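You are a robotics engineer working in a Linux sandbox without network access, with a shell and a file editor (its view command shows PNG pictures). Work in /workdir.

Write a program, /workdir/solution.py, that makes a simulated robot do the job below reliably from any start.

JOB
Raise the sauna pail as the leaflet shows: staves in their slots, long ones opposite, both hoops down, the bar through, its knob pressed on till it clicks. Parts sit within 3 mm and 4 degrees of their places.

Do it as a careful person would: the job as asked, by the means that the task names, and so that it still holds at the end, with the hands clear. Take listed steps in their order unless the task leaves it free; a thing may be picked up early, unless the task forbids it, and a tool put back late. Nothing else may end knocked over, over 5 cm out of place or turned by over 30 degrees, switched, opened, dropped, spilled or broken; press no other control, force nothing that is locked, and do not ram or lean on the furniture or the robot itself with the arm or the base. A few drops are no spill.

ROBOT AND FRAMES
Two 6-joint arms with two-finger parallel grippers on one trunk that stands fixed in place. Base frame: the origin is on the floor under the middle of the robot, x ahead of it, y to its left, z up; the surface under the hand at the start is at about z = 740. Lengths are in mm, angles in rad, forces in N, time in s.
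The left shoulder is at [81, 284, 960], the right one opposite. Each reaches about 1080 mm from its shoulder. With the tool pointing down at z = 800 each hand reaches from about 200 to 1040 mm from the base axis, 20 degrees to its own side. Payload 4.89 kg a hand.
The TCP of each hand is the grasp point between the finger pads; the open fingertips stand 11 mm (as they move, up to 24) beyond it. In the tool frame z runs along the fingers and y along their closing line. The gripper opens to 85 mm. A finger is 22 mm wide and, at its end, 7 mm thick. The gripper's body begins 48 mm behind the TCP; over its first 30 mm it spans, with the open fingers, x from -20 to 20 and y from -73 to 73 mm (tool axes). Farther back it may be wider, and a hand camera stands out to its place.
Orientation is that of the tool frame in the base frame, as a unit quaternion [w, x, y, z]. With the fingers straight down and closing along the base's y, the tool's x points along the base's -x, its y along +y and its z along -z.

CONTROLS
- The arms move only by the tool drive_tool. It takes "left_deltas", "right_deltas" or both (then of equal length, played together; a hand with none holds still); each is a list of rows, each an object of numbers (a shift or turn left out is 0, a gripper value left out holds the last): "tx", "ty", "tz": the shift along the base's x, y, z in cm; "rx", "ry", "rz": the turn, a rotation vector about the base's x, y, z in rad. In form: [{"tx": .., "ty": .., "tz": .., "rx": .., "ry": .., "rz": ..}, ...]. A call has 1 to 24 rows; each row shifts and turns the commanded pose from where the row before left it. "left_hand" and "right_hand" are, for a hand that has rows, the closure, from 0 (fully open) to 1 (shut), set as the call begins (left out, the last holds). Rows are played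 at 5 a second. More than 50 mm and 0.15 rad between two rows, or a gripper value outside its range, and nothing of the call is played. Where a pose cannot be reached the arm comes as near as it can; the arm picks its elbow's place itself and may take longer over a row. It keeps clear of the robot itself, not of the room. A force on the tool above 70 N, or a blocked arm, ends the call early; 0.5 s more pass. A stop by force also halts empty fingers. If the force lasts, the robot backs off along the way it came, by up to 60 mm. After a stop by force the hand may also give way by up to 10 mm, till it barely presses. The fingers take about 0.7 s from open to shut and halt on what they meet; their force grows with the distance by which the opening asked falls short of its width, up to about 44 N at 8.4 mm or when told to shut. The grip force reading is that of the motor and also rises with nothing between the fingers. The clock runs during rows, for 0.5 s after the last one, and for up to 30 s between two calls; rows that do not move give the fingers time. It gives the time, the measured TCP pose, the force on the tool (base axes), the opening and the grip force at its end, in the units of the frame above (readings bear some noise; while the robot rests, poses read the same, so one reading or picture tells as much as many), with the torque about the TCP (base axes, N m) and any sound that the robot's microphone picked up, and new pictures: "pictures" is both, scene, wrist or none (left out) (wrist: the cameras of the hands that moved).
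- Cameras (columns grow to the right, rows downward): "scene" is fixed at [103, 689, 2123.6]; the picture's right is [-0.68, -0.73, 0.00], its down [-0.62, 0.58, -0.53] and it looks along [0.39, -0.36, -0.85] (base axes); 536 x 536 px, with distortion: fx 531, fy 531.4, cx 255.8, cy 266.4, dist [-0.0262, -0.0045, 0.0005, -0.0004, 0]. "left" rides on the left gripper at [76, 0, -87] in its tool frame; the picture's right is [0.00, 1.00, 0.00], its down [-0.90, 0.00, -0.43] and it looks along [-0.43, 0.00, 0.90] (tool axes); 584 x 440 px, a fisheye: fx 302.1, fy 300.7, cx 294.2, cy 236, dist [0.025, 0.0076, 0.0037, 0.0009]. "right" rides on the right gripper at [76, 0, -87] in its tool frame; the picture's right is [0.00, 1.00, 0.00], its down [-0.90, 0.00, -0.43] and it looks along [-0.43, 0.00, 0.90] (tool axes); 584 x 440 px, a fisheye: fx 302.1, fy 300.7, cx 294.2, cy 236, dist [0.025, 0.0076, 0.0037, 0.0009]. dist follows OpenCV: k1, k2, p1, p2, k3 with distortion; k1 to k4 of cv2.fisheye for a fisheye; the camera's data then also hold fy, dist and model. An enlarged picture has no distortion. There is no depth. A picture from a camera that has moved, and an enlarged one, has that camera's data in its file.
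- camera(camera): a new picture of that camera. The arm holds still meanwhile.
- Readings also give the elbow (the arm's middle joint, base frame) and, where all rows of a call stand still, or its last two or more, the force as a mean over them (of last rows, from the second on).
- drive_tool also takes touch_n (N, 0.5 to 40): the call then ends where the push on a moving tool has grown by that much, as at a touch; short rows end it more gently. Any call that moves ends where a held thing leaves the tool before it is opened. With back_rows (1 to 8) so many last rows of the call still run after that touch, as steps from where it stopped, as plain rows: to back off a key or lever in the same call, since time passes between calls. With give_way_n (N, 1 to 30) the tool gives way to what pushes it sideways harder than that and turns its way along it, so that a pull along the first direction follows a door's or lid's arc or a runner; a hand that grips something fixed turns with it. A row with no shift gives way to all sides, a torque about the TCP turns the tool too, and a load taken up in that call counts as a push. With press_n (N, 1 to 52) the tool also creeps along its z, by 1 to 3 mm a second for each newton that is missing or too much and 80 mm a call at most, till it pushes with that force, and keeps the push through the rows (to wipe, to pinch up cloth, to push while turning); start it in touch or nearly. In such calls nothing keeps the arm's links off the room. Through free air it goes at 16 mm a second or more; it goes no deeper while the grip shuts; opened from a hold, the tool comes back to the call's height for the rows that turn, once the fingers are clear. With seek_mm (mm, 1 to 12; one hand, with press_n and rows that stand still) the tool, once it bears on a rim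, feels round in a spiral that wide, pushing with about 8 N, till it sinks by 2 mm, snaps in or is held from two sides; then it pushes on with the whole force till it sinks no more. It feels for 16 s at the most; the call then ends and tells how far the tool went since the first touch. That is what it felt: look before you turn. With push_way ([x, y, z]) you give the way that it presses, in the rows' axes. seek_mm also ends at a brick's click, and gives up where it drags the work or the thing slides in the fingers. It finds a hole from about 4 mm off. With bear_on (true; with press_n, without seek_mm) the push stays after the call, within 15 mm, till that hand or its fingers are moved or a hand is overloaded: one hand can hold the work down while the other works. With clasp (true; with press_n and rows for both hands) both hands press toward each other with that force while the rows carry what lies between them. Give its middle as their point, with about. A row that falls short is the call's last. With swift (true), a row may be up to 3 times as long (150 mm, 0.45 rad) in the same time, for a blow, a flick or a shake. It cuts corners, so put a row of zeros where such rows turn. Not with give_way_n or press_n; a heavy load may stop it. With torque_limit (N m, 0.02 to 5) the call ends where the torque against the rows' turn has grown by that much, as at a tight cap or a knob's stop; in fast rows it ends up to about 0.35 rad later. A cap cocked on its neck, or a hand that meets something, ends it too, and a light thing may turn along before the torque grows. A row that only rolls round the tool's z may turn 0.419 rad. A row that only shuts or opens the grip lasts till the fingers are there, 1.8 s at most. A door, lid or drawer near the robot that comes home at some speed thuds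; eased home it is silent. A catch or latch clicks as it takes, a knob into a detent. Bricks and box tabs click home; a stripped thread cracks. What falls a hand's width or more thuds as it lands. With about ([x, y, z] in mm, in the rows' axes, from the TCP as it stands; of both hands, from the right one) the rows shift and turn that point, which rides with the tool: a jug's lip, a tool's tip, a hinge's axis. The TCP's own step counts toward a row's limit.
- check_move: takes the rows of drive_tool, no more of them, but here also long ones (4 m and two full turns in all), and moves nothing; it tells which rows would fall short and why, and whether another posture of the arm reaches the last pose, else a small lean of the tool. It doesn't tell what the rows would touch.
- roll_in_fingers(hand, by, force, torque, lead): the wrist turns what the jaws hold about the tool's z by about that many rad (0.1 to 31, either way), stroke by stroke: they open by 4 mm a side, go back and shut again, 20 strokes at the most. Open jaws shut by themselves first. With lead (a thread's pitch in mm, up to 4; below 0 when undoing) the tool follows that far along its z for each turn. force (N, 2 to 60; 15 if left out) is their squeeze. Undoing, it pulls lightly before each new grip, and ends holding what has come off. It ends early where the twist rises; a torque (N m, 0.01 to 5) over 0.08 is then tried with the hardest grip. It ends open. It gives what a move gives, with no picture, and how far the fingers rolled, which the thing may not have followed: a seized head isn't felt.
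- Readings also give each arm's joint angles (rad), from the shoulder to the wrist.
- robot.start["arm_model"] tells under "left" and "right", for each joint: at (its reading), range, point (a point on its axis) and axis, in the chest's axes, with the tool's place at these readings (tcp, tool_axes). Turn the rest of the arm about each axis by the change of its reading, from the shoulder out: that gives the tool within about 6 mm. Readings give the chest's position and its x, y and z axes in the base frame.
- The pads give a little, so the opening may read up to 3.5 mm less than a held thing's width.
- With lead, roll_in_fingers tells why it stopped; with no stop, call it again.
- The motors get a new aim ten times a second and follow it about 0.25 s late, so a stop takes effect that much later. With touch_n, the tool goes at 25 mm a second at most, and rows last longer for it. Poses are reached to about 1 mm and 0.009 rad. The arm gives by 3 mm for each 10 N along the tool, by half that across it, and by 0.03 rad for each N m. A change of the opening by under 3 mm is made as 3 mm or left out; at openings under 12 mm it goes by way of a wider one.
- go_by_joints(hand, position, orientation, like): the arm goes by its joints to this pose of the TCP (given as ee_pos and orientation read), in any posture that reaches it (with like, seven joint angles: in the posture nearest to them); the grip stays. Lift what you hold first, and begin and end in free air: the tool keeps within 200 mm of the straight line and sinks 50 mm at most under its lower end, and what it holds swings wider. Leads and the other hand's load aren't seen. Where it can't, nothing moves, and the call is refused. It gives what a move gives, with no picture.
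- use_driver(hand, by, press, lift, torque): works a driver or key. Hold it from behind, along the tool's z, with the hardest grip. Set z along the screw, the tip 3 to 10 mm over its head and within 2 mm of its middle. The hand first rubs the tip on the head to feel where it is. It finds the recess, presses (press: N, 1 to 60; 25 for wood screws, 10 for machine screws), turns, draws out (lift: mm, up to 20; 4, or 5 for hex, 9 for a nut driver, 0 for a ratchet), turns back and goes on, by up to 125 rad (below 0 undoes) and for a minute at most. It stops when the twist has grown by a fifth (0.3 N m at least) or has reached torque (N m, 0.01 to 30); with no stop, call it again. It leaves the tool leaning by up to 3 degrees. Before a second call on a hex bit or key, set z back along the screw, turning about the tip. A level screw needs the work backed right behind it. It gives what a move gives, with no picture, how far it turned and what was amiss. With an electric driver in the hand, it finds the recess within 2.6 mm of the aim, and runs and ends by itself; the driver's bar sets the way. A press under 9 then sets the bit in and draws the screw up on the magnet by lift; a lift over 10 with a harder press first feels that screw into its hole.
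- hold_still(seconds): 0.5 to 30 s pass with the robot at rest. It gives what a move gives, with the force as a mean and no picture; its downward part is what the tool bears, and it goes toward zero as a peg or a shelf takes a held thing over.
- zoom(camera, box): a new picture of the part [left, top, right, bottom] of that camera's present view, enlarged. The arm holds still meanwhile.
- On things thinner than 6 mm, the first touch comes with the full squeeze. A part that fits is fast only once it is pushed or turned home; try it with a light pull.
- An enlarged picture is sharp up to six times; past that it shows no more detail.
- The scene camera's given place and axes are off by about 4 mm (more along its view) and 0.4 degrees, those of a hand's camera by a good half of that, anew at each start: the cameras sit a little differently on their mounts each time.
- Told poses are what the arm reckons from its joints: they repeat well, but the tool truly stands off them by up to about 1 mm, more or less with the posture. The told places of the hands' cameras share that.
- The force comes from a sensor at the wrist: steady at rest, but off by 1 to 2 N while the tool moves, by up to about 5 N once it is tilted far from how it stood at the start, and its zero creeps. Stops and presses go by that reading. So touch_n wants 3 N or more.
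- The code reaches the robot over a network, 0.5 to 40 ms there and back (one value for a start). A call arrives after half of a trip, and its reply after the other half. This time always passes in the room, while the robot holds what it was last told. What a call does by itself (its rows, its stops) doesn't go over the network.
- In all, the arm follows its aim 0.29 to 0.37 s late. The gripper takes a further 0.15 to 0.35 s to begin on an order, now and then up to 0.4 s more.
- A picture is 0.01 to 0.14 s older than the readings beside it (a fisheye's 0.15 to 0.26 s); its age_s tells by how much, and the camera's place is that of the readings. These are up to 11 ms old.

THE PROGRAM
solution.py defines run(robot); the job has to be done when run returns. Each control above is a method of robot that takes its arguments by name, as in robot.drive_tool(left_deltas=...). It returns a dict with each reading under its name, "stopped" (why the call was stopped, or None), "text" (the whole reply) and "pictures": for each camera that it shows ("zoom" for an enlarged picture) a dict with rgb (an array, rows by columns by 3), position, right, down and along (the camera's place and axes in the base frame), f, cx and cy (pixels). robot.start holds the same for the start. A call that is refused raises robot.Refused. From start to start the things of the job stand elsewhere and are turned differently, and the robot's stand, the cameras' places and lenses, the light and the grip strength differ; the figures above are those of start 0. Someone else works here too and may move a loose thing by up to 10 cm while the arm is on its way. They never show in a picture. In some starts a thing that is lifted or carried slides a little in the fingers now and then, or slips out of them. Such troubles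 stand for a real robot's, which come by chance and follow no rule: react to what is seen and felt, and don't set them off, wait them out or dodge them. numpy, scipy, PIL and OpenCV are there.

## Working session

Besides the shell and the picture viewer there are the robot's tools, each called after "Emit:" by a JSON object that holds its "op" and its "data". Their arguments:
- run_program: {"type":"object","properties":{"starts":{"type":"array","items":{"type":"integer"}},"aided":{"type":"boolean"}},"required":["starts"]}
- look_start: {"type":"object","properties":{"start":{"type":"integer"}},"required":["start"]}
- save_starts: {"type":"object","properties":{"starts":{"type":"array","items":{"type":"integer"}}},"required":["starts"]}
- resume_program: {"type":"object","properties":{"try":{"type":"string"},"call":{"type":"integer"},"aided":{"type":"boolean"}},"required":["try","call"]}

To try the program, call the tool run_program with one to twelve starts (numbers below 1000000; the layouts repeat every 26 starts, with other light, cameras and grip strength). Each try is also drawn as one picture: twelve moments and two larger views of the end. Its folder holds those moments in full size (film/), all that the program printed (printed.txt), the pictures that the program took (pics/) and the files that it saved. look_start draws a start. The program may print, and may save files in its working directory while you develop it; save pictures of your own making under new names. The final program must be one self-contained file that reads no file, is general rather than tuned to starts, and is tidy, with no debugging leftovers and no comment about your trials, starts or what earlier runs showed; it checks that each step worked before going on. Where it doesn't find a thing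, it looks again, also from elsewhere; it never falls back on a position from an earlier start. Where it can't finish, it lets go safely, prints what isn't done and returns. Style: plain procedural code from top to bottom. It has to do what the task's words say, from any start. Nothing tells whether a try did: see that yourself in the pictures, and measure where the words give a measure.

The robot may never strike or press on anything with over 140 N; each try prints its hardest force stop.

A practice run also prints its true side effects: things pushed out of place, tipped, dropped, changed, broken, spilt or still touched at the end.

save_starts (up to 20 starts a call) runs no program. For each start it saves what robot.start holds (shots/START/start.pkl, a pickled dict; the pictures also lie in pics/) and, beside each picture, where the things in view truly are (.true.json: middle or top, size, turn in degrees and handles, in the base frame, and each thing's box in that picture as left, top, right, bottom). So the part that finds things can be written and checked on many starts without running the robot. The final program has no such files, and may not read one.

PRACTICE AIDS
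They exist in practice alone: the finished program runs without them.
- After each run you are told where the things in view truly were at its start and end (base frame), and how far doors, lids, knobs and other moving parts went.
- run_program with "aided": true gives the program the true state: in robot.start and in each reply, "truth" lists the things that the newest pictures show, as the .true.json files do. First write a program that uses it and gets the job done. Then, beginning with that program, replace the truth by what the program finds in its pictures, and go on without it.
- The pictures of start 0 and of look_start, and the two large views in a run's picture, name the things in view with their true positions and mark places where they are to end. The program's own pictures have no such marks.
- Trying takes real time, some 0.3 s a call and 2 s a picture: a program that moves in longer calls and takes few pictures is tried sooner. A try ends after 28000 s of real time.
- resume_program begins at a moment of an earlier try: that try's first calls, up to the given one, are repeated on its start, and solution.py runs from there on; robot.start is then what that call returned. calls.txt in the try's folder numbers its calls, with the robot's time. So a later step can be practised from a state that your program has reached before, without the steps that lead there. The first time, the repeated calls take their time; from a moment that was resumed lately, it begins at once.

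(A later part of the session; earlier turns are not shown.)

```bash
cd /workdir; cat dev/p9_rest.py
```

```text
# ---------------------------------------------------------------- fetching hoops, bar and knob
BAR_HOME = pose_of([0, UPPER_RADIUS, HOLE_HEIGHT], axes_from(-EY, EX))


def thing_way(name, hand):
    """Poses of a thing at the pail: where it starts on its way in, and how far the hand takes it."""
    base = world["bases"][hand]
    if name in HOOP_SIZES:
        return [base @ shift(z=TOP["long"] + 25), base @ shift(z=TOP["short"] + 13 - HOOP_SIZES[name][2])]
    if name == "bar":
        return [base @ BAR_HOME @ shift(z=-BAR_LENGTH - 20), base @ BAR_HOME]
    return [base @ BAR_HOME @ shift(z=BAR_LENGTH + 110), base @ BAR_HOME @ shift(z=2 * UPPER_RADIUS)]


def thing_grasps(name):
    """Tool poses, in a thing's frame and short of their roll round its axis, with their costs and the width."""
    if name in HOOP_SIZES:
        inner, outer, height = HOOP_SIZES[name]
        return tool_on([(inner + outer) / 2, 0, height], -EZ, np.array([EX, -EX]), 4.5, 11), np.zeros(2), 4.5
    width, way = (2 * HEAD_RADIUS, 1) if name == "bar" else (2 * KNOB_RADIUS, -1)
    pitch, side = grid(np.radians([0, 15, 30, 45, 60]), [1, -1])
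    along = np.cos(pitch)[:, None] * EX + np.sin(pitch)[:, None] * way * EZ
    depth = 7 - 4 * pitch
    back = 1.5 + 11 * np.cos(pitch) + depth * np.sin(pitch)
    T = tool_on(-way * back[:, None] * EZ, along, side[:, None] * EY, width, depth)
    cost = ((pitch - (0.26 if name == "bar" else 0.8)) / 0.4) ** 2 + 2 * (way * T[:, 2, 0] > 0)
    if name == "knob":
        T, cost = np.concatenate([T, turned(np.pi * EX, middle_of(name)) @ T[2:]]), np.append(cost, cost[2:])
    return T, cost, width


def rolled(grasps):
    """The grasps in all their rolls round the z axis; the roll is the first index."""
    return np.array([turned(k * np.pi / 16 * EZ) @ grasps for k in range(32)])


def fitting_grasp(name, hand, grasp, width):
    """Cost and roll of a grasp with which the hand can best take the thing on its way at the pail."""
    grasps, boxes = rolled(grasp), scene_boxes(name)
    start, end = (S @ grasps for S in thing_way(name, hand))
    good = reaches(hand, end, start) & (hand in FITTERS[name]) & (SIDE[hand] * end[:, 1, 2] < 0.2)
    good[good] = hand_gap(end[good], width + 14, boxes) > -1
    good[good] = links_gap(hand, end[good], boxes) > 10
    cost = 0.3 * joint_cost(inverse(hand, end), inverse(hand, rest_pose(hand))) + 2 * (1 + end[:, 2, 2])
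    cost = np.where(good, cost + (6 - hand_gap(end, width + 40, boxes, 6.0)) / 8, np.inf)
    return cost.min(), grasps[cost.argmin()]


def plan_thing(name, S, detour=np.inf):
    """The best way to take a thing at the pose S; detour is the cost of a grasp with which it can't be fitted."""
    grasps, costs, width = thing_grasps(name)
    best, T = {"cost": np.inf}, (S @ rolled(grasps)).reshape(-1, 4, 4)
    for hand in HANDS:
        cost = np.tile(costs + [min(detour, fitting_grasp(name, hand, grasp, width)[0]) for grasp in grasps], 32)
        cost = np.where(T[:, 2, 2] < -0.45, cost + 30 * T[:, 2, 1] ** 2 + jitter(len(T)), np.inf)
        for spare in (22, 11):
            total, _, k = best_grasp(T, cost + 3 * (spare < 15), width + spare, width, {hand: 0},
                                     scene_boxes(name), thing_boxes(name, S), 0.5)
            if total < best["cost"]:
                best = {"cost": total, "hand": hand, "tool": T[k], "opening": width + spare, "width": width}
                best["info"] = (T[k][:3, 2], T[k][:3, 0])  #DEV
    return best


def look_round(robot, name, centre, radius):
    """Looks for a thing within the radius round centre, and enters it where it is found."""
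    views = look_at(robot, "left" if centre[1] > 0 else "right", centre, radius, max(200, 1.9 * radius))
    last = [world["things"].pop(name)] if name in world["things"] else []
    fits = [find_thing(name, views, last + level_guesses(name, views, centre, radius))]
    if fits[0][0] < 0.6 and name != "knob":
        fits.append(find_thing(name, views, fallen_guesses(name, views, centre, radius)))
    grade, T = max(fits, key=lambda fit: fit[0])
    if grade > 0.52:
        world["things"][name] = T


def look_for_thing(robot, name):
    """Finds a thing where it was last, else round there, else anywhere on the bench; the last look is a close one."""
    things, radius = world["things"], 55.0 if name == "knob" else 125.0
    for _ in range(7):
        if name in things:
            centre = apply(things[name], middle_of(name))
            look_round(robot, name, centre, radius)
            if name in things and length(apply(things[name], middle_of(name)) - centre) < 30:
                world["doubts"] = []
                return things[name]
            world["doubts"].append(centre)
        elif world["doubts"]:
            look_round(robot, name, np.append(world["doubts"].pop()[:2], TABLE + 40), radius + 120)
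        else:
            take_stock(robot, 2 + world["surveys"] % 2)
            world["doubts"].append(world["base"][:3, 3])
    raise Trouble("the %s wasn't found" % NAMES[name])


def bring(robot, name):
    """Takes a thing to the pail and looks how it sits in the hand. Gives the hand and its pose in the thing's frame.

    A thing that can't be fitted as it was taken is laid down where it can be taken anew.
    """
    for _ in range(4):
        if holder() is None:
            S = look_for_thing(robot, name)
            pick_up(robot, name, S, plan_thing(name, S, np.inf if name in HOOP_SIZES else 15))
            del world["things"][name]
        hand = holder()
        held, other = arms[hand]["held"], OTHER[hand]
        cost, grasp = fitting_grasp(name, hand, invert(held["grip"]), held["width"])
        if not np.isfinite(cost):
            places = [world["taken at"]] if name in HOOP_SIZES else (
                T for T in itertools.islice(parking_poses(hand), 40) if plan_thing(name, T @ held["grip"])["cost"] < 10)
            park(robot, hand, next(iter(places), None))
            continue
        hold(hand, name, invert(grasp), held["width"])
        way = thing_way(name, hand)
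        watching = watching_pose(other, apply(way[0], middle_of(name)), EY if name == "knob" else EX, [S @ grasp for S in way])
        trace("bring", name, hand, round(cost, 1), (way[1] @ grasp)[:3, 3], (way[1] @ grasp)[:3, 2], inverse(hand, way[1] @ grasp)[0])  #DEV
        move(robot, {hand: way[0] @ grasp, other: watching}, {other: OPEN}, still=2)
        locate_held(robot, hand, hand)
        if (arms[hand]["held"]["grip"][:3, 2] @ grasp[2, :3]) > 0.9:
            return hand, invert(arms[hand]["held"]["grip"])
    raise Trouble("the %s couldn't be taken the right way" % NAMES[name])


def let_go(robot, hand):
    width = arms[hand]["held"]["width"]
    forget_load(hand)
    set_width(robot, hand, width + 14)


def set_down(robot, hand):
    """Lowers what the hand holds till it rests on something, and lets go of it."""
    if not arms[hand]["engaged"]:
        T = next(parking_poses(hand), None) if arms[hand]["held"]["kind"] in STAVES else world["taken at"]
        if T is not None and travel(robot, {hand: shift(z=70) @ T}):
            go(robot, hand, shift(z=15) @ T)
        reach_down(robot, hand, shift(z=TABLE - arms[hand]["aim"][2, 3]) @ arms[hand]["aim"])
    let_go(robot, hand)
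    back_off(robot, hand)


# ---------------------------------------------------------------- the hoops
def lower_hoop(robot, name):
    """Lowers a hoop round the staves as far as the fingers can go, and lets it slide from there."""
    hand, grasp = bring(robot, name)
    high, _ = thing_way(name, hand)
    tips = apply(grasp, fingertip(arms[hand]["width"]) * EZ)[2]
    go(robot, hand, high @ grasp)
    trimmed = np.eye(4)
    for height in (TOP["long"] + 5, TOP["long"] - 20, TOP["short"] + 10, TOP["short"] + 2 - tips):
        T = world["bases"][hand] @ shift(z=height) @ grasp
        left = reach_down(robot, hand, trimmed @ T, 4.0)
        trace("   down", height, left, (invert(world["bases"][hand]) @ held_pose(hand))[:3, 3], arms[hand]["force"], arms[hand]["moment"], world["calls"])  #DEV
        if left > 3:
            break
        if height > TOP["short"]:
            trimmed = trim(robot, hand, T, invert(grasp)[:3, 3], trimmed)
    require_hold(hand)
    if height - 3 + left > TOP["long"] - 15:
        go(robot, hand, high @ grasp, step=10.0)
        raise Trouble("the %s didn't pass the long staves" % NAMES[name])
    let_go(robot, hand)
    go(robot, hand, shift(z=90) @ arms[hand]["aim"])


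def spot_hoop(name, views):
    """Grade and pose, in the pail's frame, of the hoop as it hangs round the staves."""
    _, outer, height = HOOP_SIZES[name]
    z, tilt, way = grid(np.arange(HOOP_SEATS[name], TOP["long"], 3), np.radians([0, 3, 6, 10, 15]), np.arange(8) * np.pi / 4)
    poses, darkness = pose_of(z[:, None] * EZ, rotation(tilt[:, None] * heading(way))), 0
    for view in views:
        ring, light = circle(outer)[::3], np.log(view["rgb"][..., 1] + np.float32(15))
        ring = ring[(unit(camera_pose(view)[:3, 3] - ring) * unit(ring)).sum(1) > 0.3]
        for level, weight in ((0.2 * height, -1), (0.8 * height, -1), (-4, 1), (height + 7, 1)):
            darkness = darkness + weight * sample(light, project(view, apply(poses, ring + level * EZ))).mean(1)
    starts = [shift(z=HOOP_SEATS[name])] + [poses[k[darkness[k].argmax()]] for k in np.array_split(np.arange(len(z)), 10)]
    fits = [fit_model(MODELS[name], T, views, (4, 2.5, 1.5, 1.0), 0, (3, 3, 3, 0.05, 0.05, 0.001), [(WALL, np.eye(4))]) for T in starts]
    trace("hoop", name, "views", views[0].get("n"), [(round(float(g), 2), round(float(T[2, 3]))) for T, g in fits], max(fits, key=lambda f: f[1])[0][:3, 2:].T.ravel())  #DEV
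    T, grade = max(fits, key=lambda fit: fit[1])
    return grade, T


def press_hoop(robot, name, T):
    """Presses with shut fingers on the high side of a hoop that has stuck at the pose T in the pail's frame."""
    inner, _, height = HOOP_SIZES[name]
    angle, tilt = grid(np.arange(32) * np.pi / 16, np.radians([10, 18, 28]))
    out = heading(angle)
    corners = apply(T, (inner + 0.4) * out + height * EZ)
    along = -np.cos(tilt)[:, None] * EZ - np.sin(tilt)[:, None] * out
    tools = tool_on(corners, along, np.cross(out, EZ), 0, 0) @ shift(x=11)
    stroke = np.minimum(corners[:, 2] - height - HOOP_SEATS[name], 25) + 5
    best, boxes = (np.inf, None, None), scene_boxes(name)
    for hand in HANDS:
        way = [world["bases"][hand] @ pose_of(far * out + np.reshape(up, (-1, 1)) * EZ) @ tools
               for far, up in ((30, 90), (15, 12), (0, 8), (0, -stroke))]
        good = reaches(hand, *way)
        for poses in way:
            good[good] = hand_gap(poses[good], 0, boxes) > -1
        cost = 4 * tilt - corners[:, 2] + 0.5 * joint_cost(inverse(hand, way[2]), inverse(hand, rest_pose(hand)))
        cost = np.where(good, cost + 2 * np.cos(angle - world["pressed at"]), np.inf)
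        if cost.min() < best[0]:
            best, k = (cost.min(), hand, [poses[cost.argmin()] for poses in way]), cost.argmin()
    _, hand, way = best
    if hand is None:
        raise Trouble("the %s can't be reached where it sticks" % NAMES[name])
    world["pressed at"] = angle[k]
    move(robot, {hand: way[0]}, {hand: 0})
    go(robot, hand, way[1])
    reach_down(robot, hand, way[2])
    trimmed = trim(robot, hand, way[2], fingertip(0) * EZ)
    left = reach_down(robot, hand, trimmed @ way[3], 18.0)
    trace("   pressed", hand, np.degrees([angle[k], tilt[k]]), "stroke", stroke[k], "left", left, arms[hand]["force"])  #DEV
    go(robot, hand, way[1], way[0], step=15.0)


def view_hoops(robot):
    points = np.vstack([around(z * EZ, 108) for z in (-8, TOP["long"])])
    return view_pail(robot, points, [(hand, (x, y * SIDE[hand], 150)) for x, y in ((-220, 130), (60, 250)) for hand in HANDS])


def hoop_is_down(name, T):
    return T[2, 3] < HOOP_SEATS[name] + 2 and length(T[:2, 2]) < 0.06


def fit_hoop(robot, name):
    """One move towards having the hoop down on its seat."""
    if holder() or world["at pail"] != name:
        world["at pail"] = name
        lower_hoop(robot, name)
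    grade, T = spot_hoop(name, view_hoops(robot))
    if grade < 0.45 or length(apply(T, middle_of(name))[:2]) > 9:
        world["at pail"] = None
    elif hoop_is_down(name, T):
        world["things"][name] = world["base"] @ T
        world["fitted"].append(name)
    else:
        press_hoop(robot, name, T)


# ---------------------------------------------------------------- the bar
HOLE = np.array([-1.5, 0, HOLE_HEIGHT])
HOLES = np.array([apply(slot_frame(slot), HOLE) for slot in LONG_SLOTS])
EARS = [(STAVES["long"], slot_frame(slot)) for slot in LONG_SLOTS]


def spot_hole(views, k, bar):
    """The middle of the left or the right long stave's hole, in the pail's frame."""
    fits = [fit_model(EAR, EARS[k][1] @ turned(lean * EY), views, (3, 1.8, 1.0), 0, (0.3, 0.3, 0.7, 0.01, 0.02, 0.015),
                      [(MODELS["bar"], bar)]) for lean in 0.022 * np.arange(-3, 5)]
    T, grade = max(fits, key=lambda fit: fit[1])
    trace("   ear", k, round(grade, 2), apply(T, HOLE) - HOLES[k])  #DEV
    if grade < 0.4:
        raise Trouble("a long stave wasn't seen clearly")
    return apply(T, HOLE)


def view_bar(robot):
    """Views of the bar's place, by the left hand alone while the right one holds something."""
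    points = np.stack(grid([-25, 25], [-120, 135], [HOLE_HEIGHT - 35, TOP["long"] + 8]), -1)
    hand = "left" if arms["right"]["held"] else "right"
    return view_pail(robot, points, [(hand, (-30, 90 * SIDE[hand], 240)), ("left", (-220, 70, 70)), (hand, (-220, -70, 70))])


def spot_bar(views, guesses):
    """Grade and pose, in the pail's frame, of the bar as it lies in the holes."""
    fits = [fit_model(MODELS["bar"], T, views, (6, 3, 1.8, 1.0), -0.7, (6, 6, 6, 0.05, 0.05, 0.001), EARS) for T in guesses]
    bar, grade = max(fits, key=lambda fit: fit[1])
    trace("   bar views", views[0].get("n"), round(grade, 2), "head", bar[:3, 3], "tip", apply(bar, BAR_LENGTH * EZ))  #DEV
    return grade, bar


def sight_tip(robot, k):
    """Looks closely at a hole and the held bar's tip. Gives the hole in the pail's frame and from the tip."""
    base, eyes = world["bases"]["left"], [("right", (-210, -17, 60)), ("right", (-25, -17, 215))]
    world["from above"] = not world["from above"]
    points = HOLES[k] + np.stack(grid([-25, 25], [-40, 75], [-28, 33]), -1)
    views = view_pail(robot, points, eyes[::-1] if world["from above"] else eyes)
    require_hold("left")
    guess = invert(base) @ held_pose("left")
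    fits = [fit_model(TIP, guess @ turned(sag * guess[0, :3]), views, (4, 2.5, 1.5, 1.0), -0.7, (1.5, 1.5, 2, 0.03, 0.03, 0.001), EARS)
            for sag in 0.025 * np.arange(-3, 6)]
    bar, grade = max(fits, key=lambda fit: fit[1])
    trace("   tip views", views[0]["n"], round(grade, 2), apply(bar, BAR_LENGTH * EZ) - HOLES[k], "moved in hand", (apply(bar, [[0, 0, 0], [0, 0, BAR_LENGTH]]) - apply(guess, [[0, 0, 0], [0, 0, BAR_LENGTH]])).ravel())  #DEV
    if grade < 0.45:
        raise Trouble("the bar wasn't seen clearly")
    hold("left", "bar", invert(arms["left"]["pose"]) @ base @ bar, arms["left"]["held"]["width"])
    hole = spot_hole(views, k, bar)
    return hole, hole - apply(bar, BAR_LENGTH * EZ)


def guide_bar(robot, holes, tip_y):
    """Brings the held bar, by the readings, in line with the holes and its tip to this y of the pail's frame."""
    base, way = world["bases"]["left"], unit(holes[1] - holes[0])
    head = holes[0] + way * ((tip_y - holes[0, 1]) / way[1] - BAR_LENGTH)
    for gain in (1.0, 0.7, 0.6, 0.5):
        bar = invert(base) @ held_pose("left")
        change = invert(bar) @ pose_of(head, axes_from(way, bar[:3, 1]))
        ends = np.array([[0, 0, 0], [0, 0, BAR_LENGTH]])
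        misses = apply(change, ends) - ends
        trace("      guide", tip_y, misses.ravel(), arms["left"]["force"])  #DEV
        if length(misses[:, :2]).max() < 0.8 and abs(misses[0, 2]) < 2:
            return
        change = pose_of(gain * change[:3, 3], rotation(gain * turn_between(np.eye(4), change)))
        if reach_down(robot, "left", base @ bar @ change @ invert(base @ bar) @ arms["left"]["aim"], 6.0) > 4:
            raise Trouble("the bar met something")
        require_hold("left")


def push_bar(robot, tip_y):
    """Moves the held bar along its length till its tip is at this y of the pail's frame."""
    way = apply(invert(world["bases"]["left"]) @ held_pose("left"), BAR_LENGTH * EZ)[1] - tip_y
    left = reach_down(robot, "left", pose_of(way * held_pose("left")[:3, 2]) @ arms["left"]["aim"], 4.0)
    trace("      push", round(way, 1), "left", left, arms["left"]["force"])  #DEV
    require_hold("left")


def pass_hole(robot, k, holes):
    """Gets the bar's tip through the first or the second hole, whose place in holes is brought up to date."""
    before = HOLES[k, 1] + 14
    for aside in 1.8 * np.array([(0, 0, 0), (0, 0, 0), (0, 0, 1), (0, 0, -1), (1, 0, 0), (-1, 0, 0)]):
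        guide_bar(robot, holes, before)
        for _ in range(3):
            holes[k], off = sight_tip(robot, k)
            if k == 1:
                bar = invert(world["bases"]["left"]) @ held_pose("left")
                holes[0] = apply(bar, apply(invert(bar), HOLES[0]) * EZ)
            guide_bar(robot, holes + np.outer(np.arange(2) >= k, aside), before)
            if length(off[::2]) < 3:
                break
        push_bar(robot, max(HOLES[k, 1] - 24, UPPER_RADIUS - BAR_LENGTH))
        _, off = sight_tip(robot, k)
        if off[1] > 0 and length(off[::2]) < 4:
            return
        push_bar(robot, before)
    raise Trouble("the bar didn't find its hole")


def bar_is_through(robot):
    """Looks whether the bar lies through both holes, and enters it where it lies in the first."""
    views = view_bar(robot)
    grade, bar = spot_bar(views, [turned(sag * EX, HOLES[0]) @ BAR_HOME @ shift(z=-out)
                                  for sag in (0, 0.12, 0.24, -0.2) for out in range(0, 130, 10)])
    if grade < 0.5 or length(apply(invert(bar), HOLES[0])[:2]) > 6:
        world["things"].pop("bar", None)
        return False
    world["bar"], world["things"]["bar"] = bar, world["bases"]["left"] @ bar
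    off = spot_hole(views, 1, bar) - apply(bar, BAR_LENGTH * EZ)
    return off[1] > 0 and length(off[::2]) < 4.5


def thread_bar(robot, name):
    """One move towards having the bar through both long staves, with its head at the left one."""
    holes = HOLES.copy()
    if world["at pail"] != name:
        _, grasp = bring(robot, name)
        go(robot, "left", thing_way(name, "left")[0] @ grasp)
        world["at pail"] = name
    elif not arms["left"]["held"]:
        if bar_is_through(robot):
            world["fitted"].append(name)
            return
        if name not in world["things"]:
            world["at pail"] = None
            raise Trouble("the bar isn't in the pail")
        take(robot, name, world["things"][name], plan_thing(name, world["things"][name]))
        require_hold("left")
    world["things"].pop(name, None)
    arms["left"]["engaged"] = True
    for k in (0, 1):
        tip_y = apply(invert(world["bases"]["left"]) @ held_pose("left"), BAR_LENGTH * EZ)[1]
        if k == 1 or tip_y > HOLES[0, 1] - 12:
            for y in np.arange(tip_y - 45, HOLES[k, 1] + 30, -45):
                guide_bar(robot, holes, y)
            pass_hole(robot, k, holes)
    world["things"][name] = held_pose("left")
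    let_go(robot, "left")
    back_off(robot, "left")


# ---------------------------------------------------------------- the knob
def clicked():
    return "snap" in world["heard"] or "click" in world["heard"]


def spot_knob(views):
    """The bar's pose in the pail's frame, and how far the knob is from home; None if it isn't on the bar."""
    grade, bar = spot_bar(views, [BAR_HOME @ shift(z=z) for z in (-12, -6, 0, 6)])
    if grade < 0.4:
        raise Trouble("the bar wasn't seen in its place")
    fits = [fit_model(MODELS["knob"], bar @ shift(z=2 * UPPER_RADIUS + out), views, (3, 1.8, 1.0), -0.7,
                      (1, 1, 3, 0.03, 0.03, 0.001), EARS) for out in (0, 4, 8)]
    knob, grade = max(fits, key=lambda fit: fit[1])
    trace("   knob", round(grade, 2), (invert(bar) @ knob)[:3, 3])  #DEV
    return bar, (invert(bar) @ knob)[2, 3] - 2 * UPPER_RADIUS if grade > 0.5 else None


def stand_fingers(robot, hand, y, clear):
    """Stands the shut fingers on the bar's axis, coming from the hand's own side up to this y of the pail's frame."""
    side = SIDE[hand]
    T = world["bases"][hand] @ tool_on(np.array([0, y + 11 * side, HOLE_HEIGHT - 1.5]), -EZ, side * EX, 0, 7)[0]
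    move(robot, {hand: shift(y=side * (clear + 12), z=55) @ T}, {hand: 0})
    go(robot, hand, shift(y=side * (clear + 12)) @ T, shift(y=side * clear) @ T)
    trimmed = trim(robot, hand, shift(y=side * clear) @ T, fingertip(0) * EZ, way=0 * EY)
    reach_down(robot, hand, trimmed @ T, 4.0)
    trace("   fingers", hand, arms[hand]["pose"][:3, 3] - T[:3, 3], arms[hand]["force"])  #DEV
    return T


def start_knob(robot, grasp):
    """Slides the held knob onto the bar's tip as far as it goes lightly, and lets go of it."""
    tip = apply(world["bar"], BAR_LENGTH * EZ) * [1, 0, 1] + (UPPER_RADIUS - BAR_LENGTH) * EY
    tip = world["bases"]["right"] @ pose_of(tip, BAR_HOME[:3, :3])
    move(robot, {"right": tip @ shift(z=35) @ grasp})
    for aside in 2.0 * np.array([(0, 0), (1, 0), (-1, 0), (0, 1), (0, -1)]):
        reach_down(robot, "right", tip @ shift(*aside, 5) @ grasp, 3.0)
        trimmed = trim(robot, "right", tip @ shift(*aside, 5) @ grasp, invert(grasp)[:3, 3], way=EY)
        reach_down(robot, "right", trimmed @ tip @ shift(*aside, -11) @ grasp, 3.5)
        require_hold("right")
        at = (invert(tip) @ held_pose("right"))[:3, 3]
        trace("   started", aside, at, arms["right"]["force"], arms["left"]["force"])  #DEV
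        if at[2] < -5.5 or clicked():
            world["at pail"] = "knob"
            world["things"]["knob"] = held_pose("right")
            let_go(robot, "right")
            back_off(robot, "right")
            return
    reach_down(robot, "right", tip @ shift(z=35) @ grasp, 3.0)
    raise Trouble("the knob didn't find the bar's tip")


def squeeze(robot, home):
    """Presses with the right hand, up to a little beyond its pose home, while the left holds its place against it."""
    rest, aims = ({hand: arms[hand][key] for hand in HANDS} for key in ("pose", "aim"))
    for _ in range(40):
        off = {hand: (arms[hand]["pose"] - rest[hand])[:3, 3] for hand in HANDS}
        force = max(arms["left"]["force"][1], -arms["right"]["force"][1])
        beyond = (arms["right"]["pose"] - home)[1, 3] - off["left"][1]
        trace("   press", round(beyond, 1), off["right"], arms["right"]["force"], "left", off["left"], arms["left"]["force"])  #DEV
        if clicked() or force > 55 or beyond > 3 + 0.15 * force:
            break
        steps = {"left": -off["left"] * [0.5, 0.9, 0.5], "right": -off["right"] * [0.5, 0, 0.5] + 1.6 * EY}
        if drive(robot, {hand: [pose_of(steps[hand]) @ arms[hand]["aim"]] for hand in HANDS})["stopped"]:
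            break
    aims["right"] = shift(y=-3) @ aims["right"]
    ways = {hand: [pose_of(t * (aims[hand] - arms[hand]["aim"])[:3, 3]) @ arms[hand]["aim"] for t in np.linspace(0.2, 1, 5)] for hand in HANDS}
    drive(robot, ways)


def press_knob(robot, name):
    """One move towards having the knob home: the left hand backs the bar's head while the right presses."""
    if world["at pail"] == name:
        world["bar"], out = spot_knob(view_bar(robot))
        if out is None:
            world["at pail"] = None
            world["things"].pop(name, None)
            raise Trouble("the knob isn't on the bar")
        if out < 4 and clicked() or out < 2.5 and world["presses"] > 1:
            world["fitted"].append(name)
            return
    else:
        _, grasp = bring(robot, name)
        snapshot()  #DEV
        if not bar_is_through(robot):
            world["things"][name] = world["taken at"] @ arms["right"]["held"]["grip"]
            set_down(robot, "right")
            world["fitted"].remove("bar")
            world["at pail"] = "bar"
            raise Trouble("the bar has left its holes")
    world["heard"] = ""
    try:
        stand_fingers(robot, "left", UPPER_RADIUS + HEAD_LENGTH + 0.5, 16 + max(0, world["bar"][1, 3] - UPPER_RADIUS))
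        arms["left"]["engaged"] = True
        if arms["right"]["held"]:
            start_knob(robot, grasp)
        if not clicked():
            squeeze(robot, stand_fingers(robot, "right", -UPPER_RADIUS - KNOB_LENGTH, 14))
            world["presses"] += 1
    finally:
        arms["left"]["engaged"] = False
        ways = {hand: [shift(y=SIDE[hand] * y, z=z) @ arms[hand]["aim"] for y, z in ((8, 0), (20, 0), (20, 30), (20, 60))] for hand in HANDS}
        drive(robot, ways)


# ---------------------------------------------------------------- truing up
def set_upright(robot, k):
    """Takes the left or the right long stave by its top, which sets it upright between the pads."""
    hand = HANDS[k]
    options = world["bases"][hand] @ EARS[k][1] @ tool_on([HOLE[0], 0, TOP["long"]], -EZ, np.array([EX, -EX]), 11, 10.5)
    costs = np.where(reaches(hand, options), joint_cost(inverse(hand, options), posture(hand)), np.inf)
    T = options[costs.argmin()]
    move(robot, {hand: shift(z=55) @ T}, {hand: 38})
    go(robot, hand, shift(z=18) @ T)
    trimmed = trim(robot, hand, shift(z=18) @ T, fingertip(11) * EZ, way=0 * EZ)
    if reach_down(robot, hand, trimmed @ T, 4.0) < 4:
        set_width(robot, hand, 0)
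        trace("   upright", k, arms[hand]["width"], arms[hand]["force"], (arms[hand]["pose"] - T)[:3, 3])  #DEV
        set_width(robot, hand, 30)
    go(robot, hand, shift(z=60) @ arms[hand]["aim"], step=15.0)


def true_up(robot, name):
    """Looks whether hoops, long staves, bar and knob sit in their places, and sets right what doesn't."""
    views = view_hoops(robot)
    for hoop in HOOP_SIZES:
        grade, T = spot_hoop(hoop, views)
        if grade > 0.45 and not hoop_is_down(hoop, T):
            press_hoop(robot, hoop, T)
            return
    views = view_bar(robot)
    bar, out = spot_knob(views)
    if out is None:
        raise Trouble("the knob wasn't seen in its place")
    leans = [length((spot_hole(views, k, bar) - HOLES[k])[:2]) for k in (0, 1)]
    if max(leans) < 2.4 and abs(bar[1, 3] - UPPER_RADIUS) < 2.2:
        world["fitted"].append(name)
        return
    for k in np.argsort(leans)[::-1]:
        if leans[k] > min(1.5, max(leans) - 0.1):
            set_upright(robot, k)
```

```bash
cd /workdir; cat dev/p6_things.py; cat dev/env.py dev/load.py; cat tmp/reach2.py; cat tmp/tf.py
```

```text
# ---------------------------------------------------------------- finding the other things
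EDGE_DATA = ("points", "tangents", "normals", "shares")


def round_corners(profile):
    return np.concatenate([radius * heading(np.arange(16) * np.pi / 8) + z * EZ for radius, z in profile])


def rims(circles, count):
    """A model of circular edges, each given by radius, height and the ways its wall and its flat face look."""
    out = heading(np.arange(count) * 2 * np.pi / count)
    points = np.concatenate([radius * out + z * EZ for radius, z, _, _ in circles])
    normals = np.concatenate([np.stack([wall * out, 0 * out + flat * EZ], 1) for _, _, wall, flat in circles])
    return {"planes": [], "corners": points, "points": points, "normals": normals, "shares": np.ones(len(points)),
            "tangents": np.tile(np.cross(EZ, out), (len(circles), 1))}


def hoop_model(inner, outer, height):
    return rims([(inner, 0, -1, -1), (inner, height, -1, 1), (outer, 0, 1, -1), (outer, height, 1, 1)], 72)


def slot_model():
    points, tangents = slot_edges([np.eye(4)])
    return {"planes": [], "corners": points, "points": points, "tangents": tangents, "shares": np.full(len(points), 2.0),
            "normals": np.stack([np.cross(EZ, tangents), 0 * tangents + EZ], 1)}


def bar_model():
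    shaft = [(BAR_RADIUS, 0), (BAR_RADIUS, BAR_LENGTH - 2), (BAR_RADIUS - 2, BAR_LENGTH)]
    head = [(HEAD_RADIUS - 3, 0), (HEAD_RADIUS, -3), (HEAD_RADIUS, 3 - HEAD_LENGTH), (HEAD_RADIUS - 3, -HEAD_LENGTH)]
    return solid([round_corners(shaft), round_corners(head)], 5.0)


def knob_model():
    body = round_corners([(KNOB_RADIUS, 0), (KNOB_RADIUS, KNOB_LENGTH - 3), (KNOB_RADIUS - 3, KNOB_LENGTH)])
    return joined([(solid([body], 3.0), np.eye(4)), (rims([(MOUTH_RADIUS, 0, -1, -1)], 16), np.eye(4))])


def far_end(model, z):
    """The model with only its edges beyond z, and turning about its origin when it is fitted."""
    return {**model, **{key: model[key][model["points"][:, 2] > z] for key in EDGE_DATA}, "pivot": np.zeros(3)}


MODELS = {"bar": bar_model(), "knob": knob_model(), **{name: hoop_model(*size) for name, size in HOOP_SIZES.items()}}
PARTS = {**STAVES, **MODELS}
TIP = far_end(MODELS["bar"], BAR_LENGTH - 65)
BORE = rims([(HOLE_RADIUS, -7, -1, -1), (HOLE_RADIUS, 3.8, -1, 1)], 16), pose_of(HOLE_HEIGHT * EZ, axes_from(EX, EY))
EAR = far_end(joined([(STAVES["long"], np.eye(4)), BORE]), HOLE_HEIGHT - 25)
SLOT = slot_model()
STANDING = {kind: far_end(STAVES[kind], 4) for kind in STAVES}
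WALL = solid([round_corners([(LOWER_RADIUS - 1.5, 0), (LOWER_RADIUS - 1.5, STEP), (UPPER_RADIUS - 3, TOP["short"])])], 50.0)
MAP_STEP = 2.0


def middle_of(kind):
    corners = PARTS[kind]["corners"]
    return (corners.min(0) + corners.max(0)) / 2


def surroundings(kind, T, margin):
    """Points all round a part at pose T, to enlarge a picture to."""
    corners = PARTS[kind]["corners"]
    return (apply(T, corners)[:, None] + margin * np.vstack([np.eye(3), -np.eye(3)])).reshape(-1, 3)


def dark_wood(rgb):
    red = rgb[..., 0].astype(np.float32)
    return np.clip((red - 1.15 * rgb[..., 1] - 2) / 12, 0, 1) * np.clip((185 - red) / 30, 0, 1) * (rgb[..., 1] < 0.6 * red + 6)


def light_wood(rgb):
    return np.clip((wood_tint(rgb) - 0.2) / 0.1, 0, 1) * np.clip((rgb[..., 0] - np.float32(150)) / 25, 0, 1)


def bench_top(rgb):
    return np.clip((rgb[..., 1] - np.float32(1.02) * np.maximum(rgb[..., 0], rgb[..., 2] * np.float32(0.95))) / 3, 0, 1)


def paper(rgb):
    return ((warmth(rgb) < 0.22) & (rgb.min(-1) > 135)).astype(np.float32)


def holes(rgb):
    red = rgb[..., 0].astype(np.float32)
    wood = cv2.morphologyEx(red, cv2.MORPH_CLOSE, np.ones((21, 21)))
    return np.clip(2.5 * (wood - red) / (wood + 20) - 0.7, 0, 1)


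def mosaic(views, feature, points, least=1):
    """The mean of a feature over the views that show each of the points, as if there were at least so many."""
    total, count = np.zeros((2,) + points.shape[:-1], np.float32)
    for view in views:
        uv = project(view, points)
        seen = in_sight(view, points, uv)
        total += seen * sample(feature(view["rgb"]).astype(np.float32), uv)
        count += seen
    return total / np.maximum(count, least)


def matches(values, points, wanted, unwanted, angles, most):
    """The best places, as score and pose, for a pattern: values high at the wanted spots, low at the unwanted."""
    half = int(length(np.vstack([wanted, unwanted])).max() / MAP_STEP) + 2
    best, turn = np.full(values.shape, -1, np.float32), np.zeros(values.shape)
    for angle in angles:
        kernel = np.zeros((2 * half + 1,) * 2, np.float32)
        for spots, weight in ((wanted, 1), (unwanted, -1)):
            spots = np.asarray(spots)[:, :2] @ rotation(angle * EZ)[:2, :2].T
            np.add.at(kernel, cells(spots / MAP_STEP + half, len(kernel)), weight / len(spots))
        scores = cv2.filter2D(values, -1, cv2.GaussianBlur(kernel, (0, 0), 0.6), borderType=cv2.BORDER_CONSTANT)
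        turn, best = np.where(scores > best, angle, turn), np.maximum(scores, best)
    found = []
    for _ in range(most):
        spot = np.unravel_index(best.argmax(), best.shape)
        found.append((float(best[spot]), pose_of(points[spot], rotation(turn[spot] * EZ))))
        best[length(points - points[spot]) < max(30, half * MAP_STEP)] = -1
    return found


def level_spots(xs, ys):
    return np.stack(grid(xs, ys, [0]), -1)


def circle(*radii):
    return np.concatenate([radius * heading(np.arange(96) * np.pi / 48) for radius in radii])


def area(centre, half, z):
    return level_grid(centre[:2] - half, centre[:2] + half, z, MAP_STEP)


def find_fixed(views):
    """Enters the bench's outline and what stands fast on it: base, cleats and racks."""
    base, half = world["base"], np.array([460, 760])
    centre = base[:3, 3] + 90 * EX
    points = area(centre, half, TABLE)
    green = cv2.morphologyEx((mosaic(views, bench_top, points) > 0.5).astype(np.uint8), cv2.MORPH_OPEN, np.ones((9, 9)))
    labels, sizes = cv2.connectedComponentsWithStats(green)[1:3]
    world["bench"] = cv2.convexHull(points[(green > 0) & (sizes[labels, 4] > 3000)][:, :2].astype(np.float32))

    fixed = [box(base @ turned(k * np.pi / 12 * EZ), (-BASE_RADIUS, -13, -40), (BASE_RADIUS, 13, 0)) for k in range(12)]
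    cleat = level_spots([102, 106, 110], np.arange(-18, 19, 4)) - 12 * EZ
    frames = [base @ turned(k * PITCH * EZ) for k in range(SLOTS)]
    wood = mosaic(views, light_wood, apply(np.array(frames), cleat)).mean(1)
    fixed += [box(T, (90, -23, -40), (115, 23, -12)) for T in frames[wood.reshape(4, -1).sum(0).argmax()::4]]

    points = area(centre, half, TABLE + RACK_HEIGHT)
    slots = np.concatenate([level_spots([-1, 1], [-7, 0, 7]) + spot for spot in level_spots([-30, 30], [-99, -33, 33, 99])])
    beside = np.concatenate([slots + way for way in (10 * EX, -10 * EX, 22 * EY, -22 * EY)])
    racks = matches(mosaic(views, holes, points), points, slots, beside, np.arange(90) * np.pi / 90, 2)
    world["racks"], top, pitches = [], level_spots(np.arange(-42, 43, 7), np.arange(-122, 123, 7)), np.arange(-2, 3)
    for places in (T @ shift(y=66 * pitches) for score, T in racks if score > 0.25):
        bare = mosaic(views, bench_top, apply(places, top)).mean(1) + 0.01 * np.abs(pitches)
        world["racks"].append(box(places[bare.argmin()], (-51, -131, -40), (51, 131, 0)))
    world["fixed"] = fixed + world["racks"]
    trace("fixed", [round(s, 2) for s, R in racks], [R[:3, 3] - base[:3, 3] for R, _ in world["racks"]])  #DEV


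def find_easel(views):
    """Enters the easel that bears the leaflet, by the sheet's lower edge."""
    points, along = area(world["base"][:3, 3] + 90 * EX, np.array([460, 760]), TABLE), np.arange(-200, 201, 10)
    score, T = matches(mosaic(views, paper, points), points, level_spots([3, 7, 14, 25], along),
                       np.vstack([level_spots([-3, -8], along), level_spots([3, 7, 14], [-228, -222, 222, 228])]),
                       np.radians(np.arange(-40, 41, 1.0)), 1)[0]
    if score > 0.3:
        world["easel"] = [box(T @ turned(np.pi / 6 * EY), (0, -216, -20), (100, 216, 302)),
                          box(T, (110, -216, 0), (300, 216, 180))]
    trace("easel", round(score, 2), T[:3, 3] - world["base"][:3, 3], T[1, 0])  #DEV


def level_guesses(name, views, centre, half):
    """Poses in which a hoop, the bar or the knob may lie level in this area."""
    if name in HOOP_SIZES:
        inner, outer, height = HOOP_SIZES[name]
        points = area(centre, half, TABLE + 0.7 * height)
        ring, beside = circle((inner + outer) / 2), circle(inner - 11, outer + 11)
        found = matches(mosaic(views, dark_wood, points), points, ring, beside, [0], 2)
        return [shift(z=-0.7 * height) @ T for score, T in found if score > 0.15]
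    if name == "bar":
        points, along = area(centre, half, TABLE + 18), np.arange(-80, 101, 4)
        wanted = np.vstack([level_spots(along, [-3, 3]), level_spots([-97, -94, -91], np.arange(-9, 10, 2))])
        unwanted = np.vstack([level_spots(along, [-13, 13]), level_spots([-110, 109], np.arange(-9, 10, 1.5))])
        found = matches(mosaic(views, dark_wood, points), points, wanted, unwanted, np.arange(120) * np.pi / 60, 2)
        return [T @ pose_of([-85, 0, z], axes_from(EX, EY)) for score, T in found for z in (3, -8) if score > 0.25]
    found = []
    for level in (TABLE, TABLE + RACK_HEIGHT):
        points = area(centre, half, level + 14)
        found += matches(mosaic(views, dark_wood, points), points, circle(4, 8, 10), circle(21, 25), [0], 5)
    if "bar" in world["things"]:
        found = [(score, T) for score, T in found if depth_in(MODELS["bar"], world["things"]["bar"], T[:3, 3]) < -12]
    least = max([0.3] + [score - 0.15 for score, _ in found])
    attitudes = [np.eye(3), np.diag([1.0, -1, -1])] + [axes_from(way, EZ) for way in heading(np.arange(12) * np.pi / 6)]
    return [pose_of(T[:3, 3] + ((KNOB_LENGTH / 2 if R[2, 2] else KNOB_RADIUS) - 14) * EZ, R) @ shift(z=-KNOB_LENGTH / 2)
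            for score, T in found for R in attitudes if score > least]


def fallen_guesses(name, views, centre, radius):
    """Poses, at any height and slant, in which a hoop or the bar follows what the views agree on as dark wood."""
    step, chance = 5.0, np.random.default_rng(0)
    points = np.stack([level_grid(centre[:2] - radius - 40, centre[:2] + radius + 40, z, step)
                       for z in np.arange(TABLE, TABLE + 270, step)], 2)
    dark = mosaic(views, dark_wood, points, 2) ** 2
    dark = np.pad(gaussian_filter(dark, 0.8) - gaussian_filter(dark, (3, 3, 0.8)), 1)
    if name == "bar":
        spine, attitudes = np.linspace(3 - HEAD_LENGTH, BAR_LENGTH - 3, 24)[:, None] * EZ, ATTITUDES
    else:
        spine, attitudes = circle(HOOP_SIZES[name][0] + 2)[::4] + middle_of(name), ATTITUDES[ATTITUDES[:, 2, 2] > 0]

    def scores(poses):
        index = np.rint((apply(poses, spine) - points[0, 0, 0]) / step).astype(int) + 1
        return dark.ravel()[np.ravel_multi_index(np.moveaxis(index, -1, 0), dark.shape, mode="clip")].mean(-1)

    seeds = points.reshape(-1, 3)[np.argsort(-dark[1:-1, 1:-1, 1:-1], axis=None)[:1500]]
    found = []
    for seed in chance.choice(seeds, 60):
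        R = rotation(chance.normal(0, 0.1, 3)) @ chance.choice(attitudes, 2500)
        poses = pose_of(seed - (R @ chance.choice(spine, 2500)[..., None])[..., 0], R)
        for spread in (5, 4, 3, 2, 1):
            best = poses[scores(poses).argmax()] @ pose_of(middle_of(name))
            x = spread * chance.normal(0, [1, 1, 1, 0.012, 0.012, 0.012], (250, 6)) * (np.arange(250) > 0)[:, None]
            poses = best @ pose_of(x[:, :3], rotation(x[:, 3:])) @ pose_of(-middle_of(name))
        found.append((scores(poses).max(), poses[scores(poses).argmax()]))
    guesses = []
    for _, T in sorted(found, key=lambda guess: -guess[0]):
        if all(length((T - other)[:3, 3]) > 8 for other in guesses):
            guesses.append(T)
    if name == "bar":
        guesses = [T @ turned(angle * EX, middle_of(name)) for T in guesses for angle in (0, np.pi)]
    return guesses[:8]


def find_thing(name, views, guesses):
    """Grade and pose of a hoop, the bar or the knob as the views show it near one of the guesses."""
    model, fits = MODELS[name], [(0.0, 0.0, None)]
    staves = world["staves"] + [standing_stave(slot, kind) for slot, kind in world["placed"].items()]
    spread = (6, 6, 6, 0.04, 0.04, 0.001) if name in HOOP_SIZES else (6, 6, 6, 0.15, 0.15, 0.001)
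    for T in guesses:
        covers = [(STAVES[stave["kind"]], stave["pose"]) for stave in staves
                  if length((stave["pose"] - T)[:3, 3]) < (150 if name == "knob" else 300)]
        T, grade = fit_model(model, T, showing(views, apply(T, model["corners"])), (5, 3, 1.8, 1.2), 0, spread, covers)
        afloat = abs(apply(T, model["corners"])[:, 2].min() - TABLE) * (name != "bar")
        fits.append((grade - 0.01 * min(afloat, 12), grade, T))
    _, grade, T = max(fits, key=lambda fit: fit[0])
    trace("thing", name, round(grade, 2), None if T is None else (T[:3, 3], T[:3, 2]), np.sort([f[1] for f in fits])[::-1][:4], views[0].get("n"))  #DEV
    return grade, T
for f in ('p0_head','p1_kin','p2_move','p3_cam','p4_fit','load'): exec(open(f'/workdir/dev/{f}.py').read())
import os,time
for f in ('p5_find','p6_things','p7_plan','p8_stave','p9_rest'):
    if os.path.exists(f'/workdir/dev/{f}.py'): exec(open(f'/workdir/dev/{f}.py').read())
VERB=[True]
def trace(*a):
    if VERB[0]: print(*a)
world['mount']={}
for h in HANDS: arms[h]={'root':np.array([60,420*SIDE[h],960.]),'load':np.zeros((0,4)),'width':85.}
import glob, pickle, json, sys
sys.path.insert(0,'/workdir/dev')
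from mont import mont
np.set_printoptions(precision=2, suppress=True, linewidth=220)
def load_view(f):
    v=pickle.load(open(f,'rb')); v['rgb']=cv2.imdecode(v['rgb'],1); 
    if 'hidden' in v:
        a=dict(arms); arms.update({h:dict(arms[h],**v['arms'][h]) for h in HANDS}); v['arms at']=arm_depths(v); arms.update(a)
    else: v['arms at']=cv2.imdecode(v['arms at'],0)
    v['hidden']=(v['arms at']<255).astype(np.uint8); return v
def load_views(d,idx=None):
    fs=sorted(glob.glob(d+'/views_*.pkl'))
    return [load_view(f) for f in (fs if idx is None else [d+'/views_%03d.pkl'%i for i in idx])]
def truth(s):
    T={}
    for c in ('scene','left','right'):
        for t in json.load(open(f'/workdir/shots/{s%26}/pics/000_{c}.true.json'))['things']: T[tuple(t['centre'])]=t
    return list(T.values())
def shown(v,mask=True):
    im=v['rgb'][:,:,::-1].copy()
    if mask: cv2.drawContours(im,cv2.findContours(v['hidden'],cv2.RETR_LIST,cv2.CHAIN_APPROX_SIMPLE)[0],-1,(255,0,255),1)
    return im
SV=[0,1,2,4,7,9,14,15,19,23]
def load_run(s,calib=True):
    d=f'/workdir/runs/010_start{s}'; w,tags=pickle.load(open(d+'/world.pkl','rb')); V=load_views(d)
    world.clear(); world.update(w); world['mount']={}
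    if calib and os.path.exists(d+'/calib.pkl'): world.update(pickle.load(open(d+'/calib.pkl','rb')))
    return V,tags
def ortho(V,low,high,z,step,T=None,best=False):
    P=level_grid(low,high,z,step)
    if T is not None: P=apply(T,P.reshape(-1,3)).reshape(P.shape)
    acc=np.zeros(P.shape,np.float32); W=np.zeros(P.shape[:2],np.float32)
    for v in V:
        uv=project(v,P); c=camera_pose(v); ok=in_picture(v,uv)&(sample(v['hidden'],uv)==0)&((P-c[:3,3])@c[:3,2]>30)
        w=ok*(unit(c[:3,3]-P)[...,2]**(200 if best else 4)+1e-30)
        acc+=w[...,None]*sample(v['rgb'],uv); W+=w
    return (acc/(W[...,None]+1e-37))[::-1,::-1,::-1].astype(np.uint8).copy()
def ticks(im,low,high,step,every=20):
    for x in range(int(np.ceil(low[0]/every))*every,int(high[0]),every):
        r=im.shape[0]-1-int(round((x-low[0])/step)); cv2.putText(im,str(x),(0,r+4),0,.35,(255,255,255))
        for y in range(int(np.ceil(low[1]/every))*every,int(high[1]),every):
            c=im.shape[1]-1-int(round((y-low[1])/step)); cv2.circle(im,(c,r),1,(255,255,0),-1); cv2.putText(im,str(y),(c-10,10),0,.35,(255,255,255))
    return im
def draw(im,v,model,T,col,cre=0):
    p,t,w,rim=visible_edges(model,T,camera_pose(v)[:3,3],cre)
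    for a,b in zip(project(v,p-2*t),project(v,p+2*t)): cv2.line(im,tuple(np.clip(a*16,-1e5,1e5).astype(int)),tuple(np.clip(b*16,-1e5,1e5).astype(int)),col,1,cv2.LINE_AA,4)
def tiles(V,tags):
    G={}
    for v,g in zip(V,tags):
        if g[0]=='survey': G.setdefault(g[1:3],(g[3],[]))[1].append(v)
    return list(G.values())
def crop(v,c,items,r=80,size=380,cre=1):
    u=project(v,c); k=size/(2*r*scale_of(v,c)); w=dict(v)
    w['focal']=v['focal']*k; w['centre']=(v['centre']-u)*k+size/2
    im=cv2.warpAffine(v['rgb'][:,:,::-1],np.array([[k,0,size/2-k*u[0]],[0,k,size/2-k*u[1]]]),(size,size),flags=cv2.INTER_CUBIC)
    for m,T,col in items: draw(im,w,m,T,col,cre)
    return im
def load_state(d,n=None):
    fs=sorted(glob.glob(d+'/state_*.pkl')); f=fs[-1] if n is None else d+'/state_%04d.pkl'%n
    w,a,nv=pickle.load(open(f,'rb')); world.clear(); world.update(w); arms.update(a); return nv
exec(open('/workdir/dev/env.py').read())
VERB[0]=False
load_state('/workdir/runs/024_start57',61)
world.update(staves=[],things={},bumps=[],fixed=[],easel=[])
order=[4,12,3,2,1,13,14,15,0,5,6,7,11,10,9,8]
print(order)
for bx in(710,760,790):
  for by in(-150,-100,-50,0,50,100,150):
    world['base']=pose_of([bx,by,764.]); world['bases']={h:world['base'] for h in HANDS}; world['placed']={}
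    row=[]
    for slot in order:
        kind='long' if slot in(4,12) else 'short'; g,c=top_grasps(kind); s=''; boxes=scene_boxes()
        out=15 if np.cos(slot*PITCH)>0.3 else 40
        for hand in HANDS:
            home=world['bases'][hand]@slot_frame(slot)
            home,over,low,high=[T@g for T in(home,home@shift(z=19),home@shift(15,0,20),home@shift(out,0,131))]
            ok=reaches(hand,home,over,low,high)
            gaps=np.array([hand_gap(T,w,boxes) for T,w in((home,22),(shift(z=20)@home,22),(shift(z=50)@home,22),(low,11),(shift(z=30)@low,11))]).min(0)
            ok&=gaps>2
            b=inverse(hand,high)[:,2]
            s+='-' if not ok.any() else str(min(9,int(b[ok].max()*10)))
        row.append(s); world['placed'][slot]=kind
    print(bx,'%4d'%by,' '.join(row))
exec(open('/workdir/dev/env.py').read())
for n in (248,250,252):
    load_state('/workdir/runs/024_start60',n)
    boxes=obstacles(); print(n,{h:(arms[h]['pose'][:3,3],posture(h),room_gap(h,posture(h),boxes)) for h in HANDS},arm_gap('left',posture('left')))
    for h,T in world['goals'].items():
        q=inverse(h,T)[0]; print('  goal',h,T[:3,3],q,room_gap(h,q,boxes),arm_gap(h,q),find_route(h,q,boxes) is not None,find_route(h,q,boxes,False) is not None)
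    for h in HANDS:
        q=inverse(h,rest_pose(h))[0]; print('  rest',h,arm_gap(h,q),find_route(h,q,boxes) is not None,find_route(h,q,boxes,False) is not None)
        b=arm_balls(h,posture(h)); g=box_gaps(b,boxes)[0]; print('   least',g.argmin(),b[0,g.argmin()],g.min(), 'self',ball_gap(b[:,:17],b[:,25:]))
```

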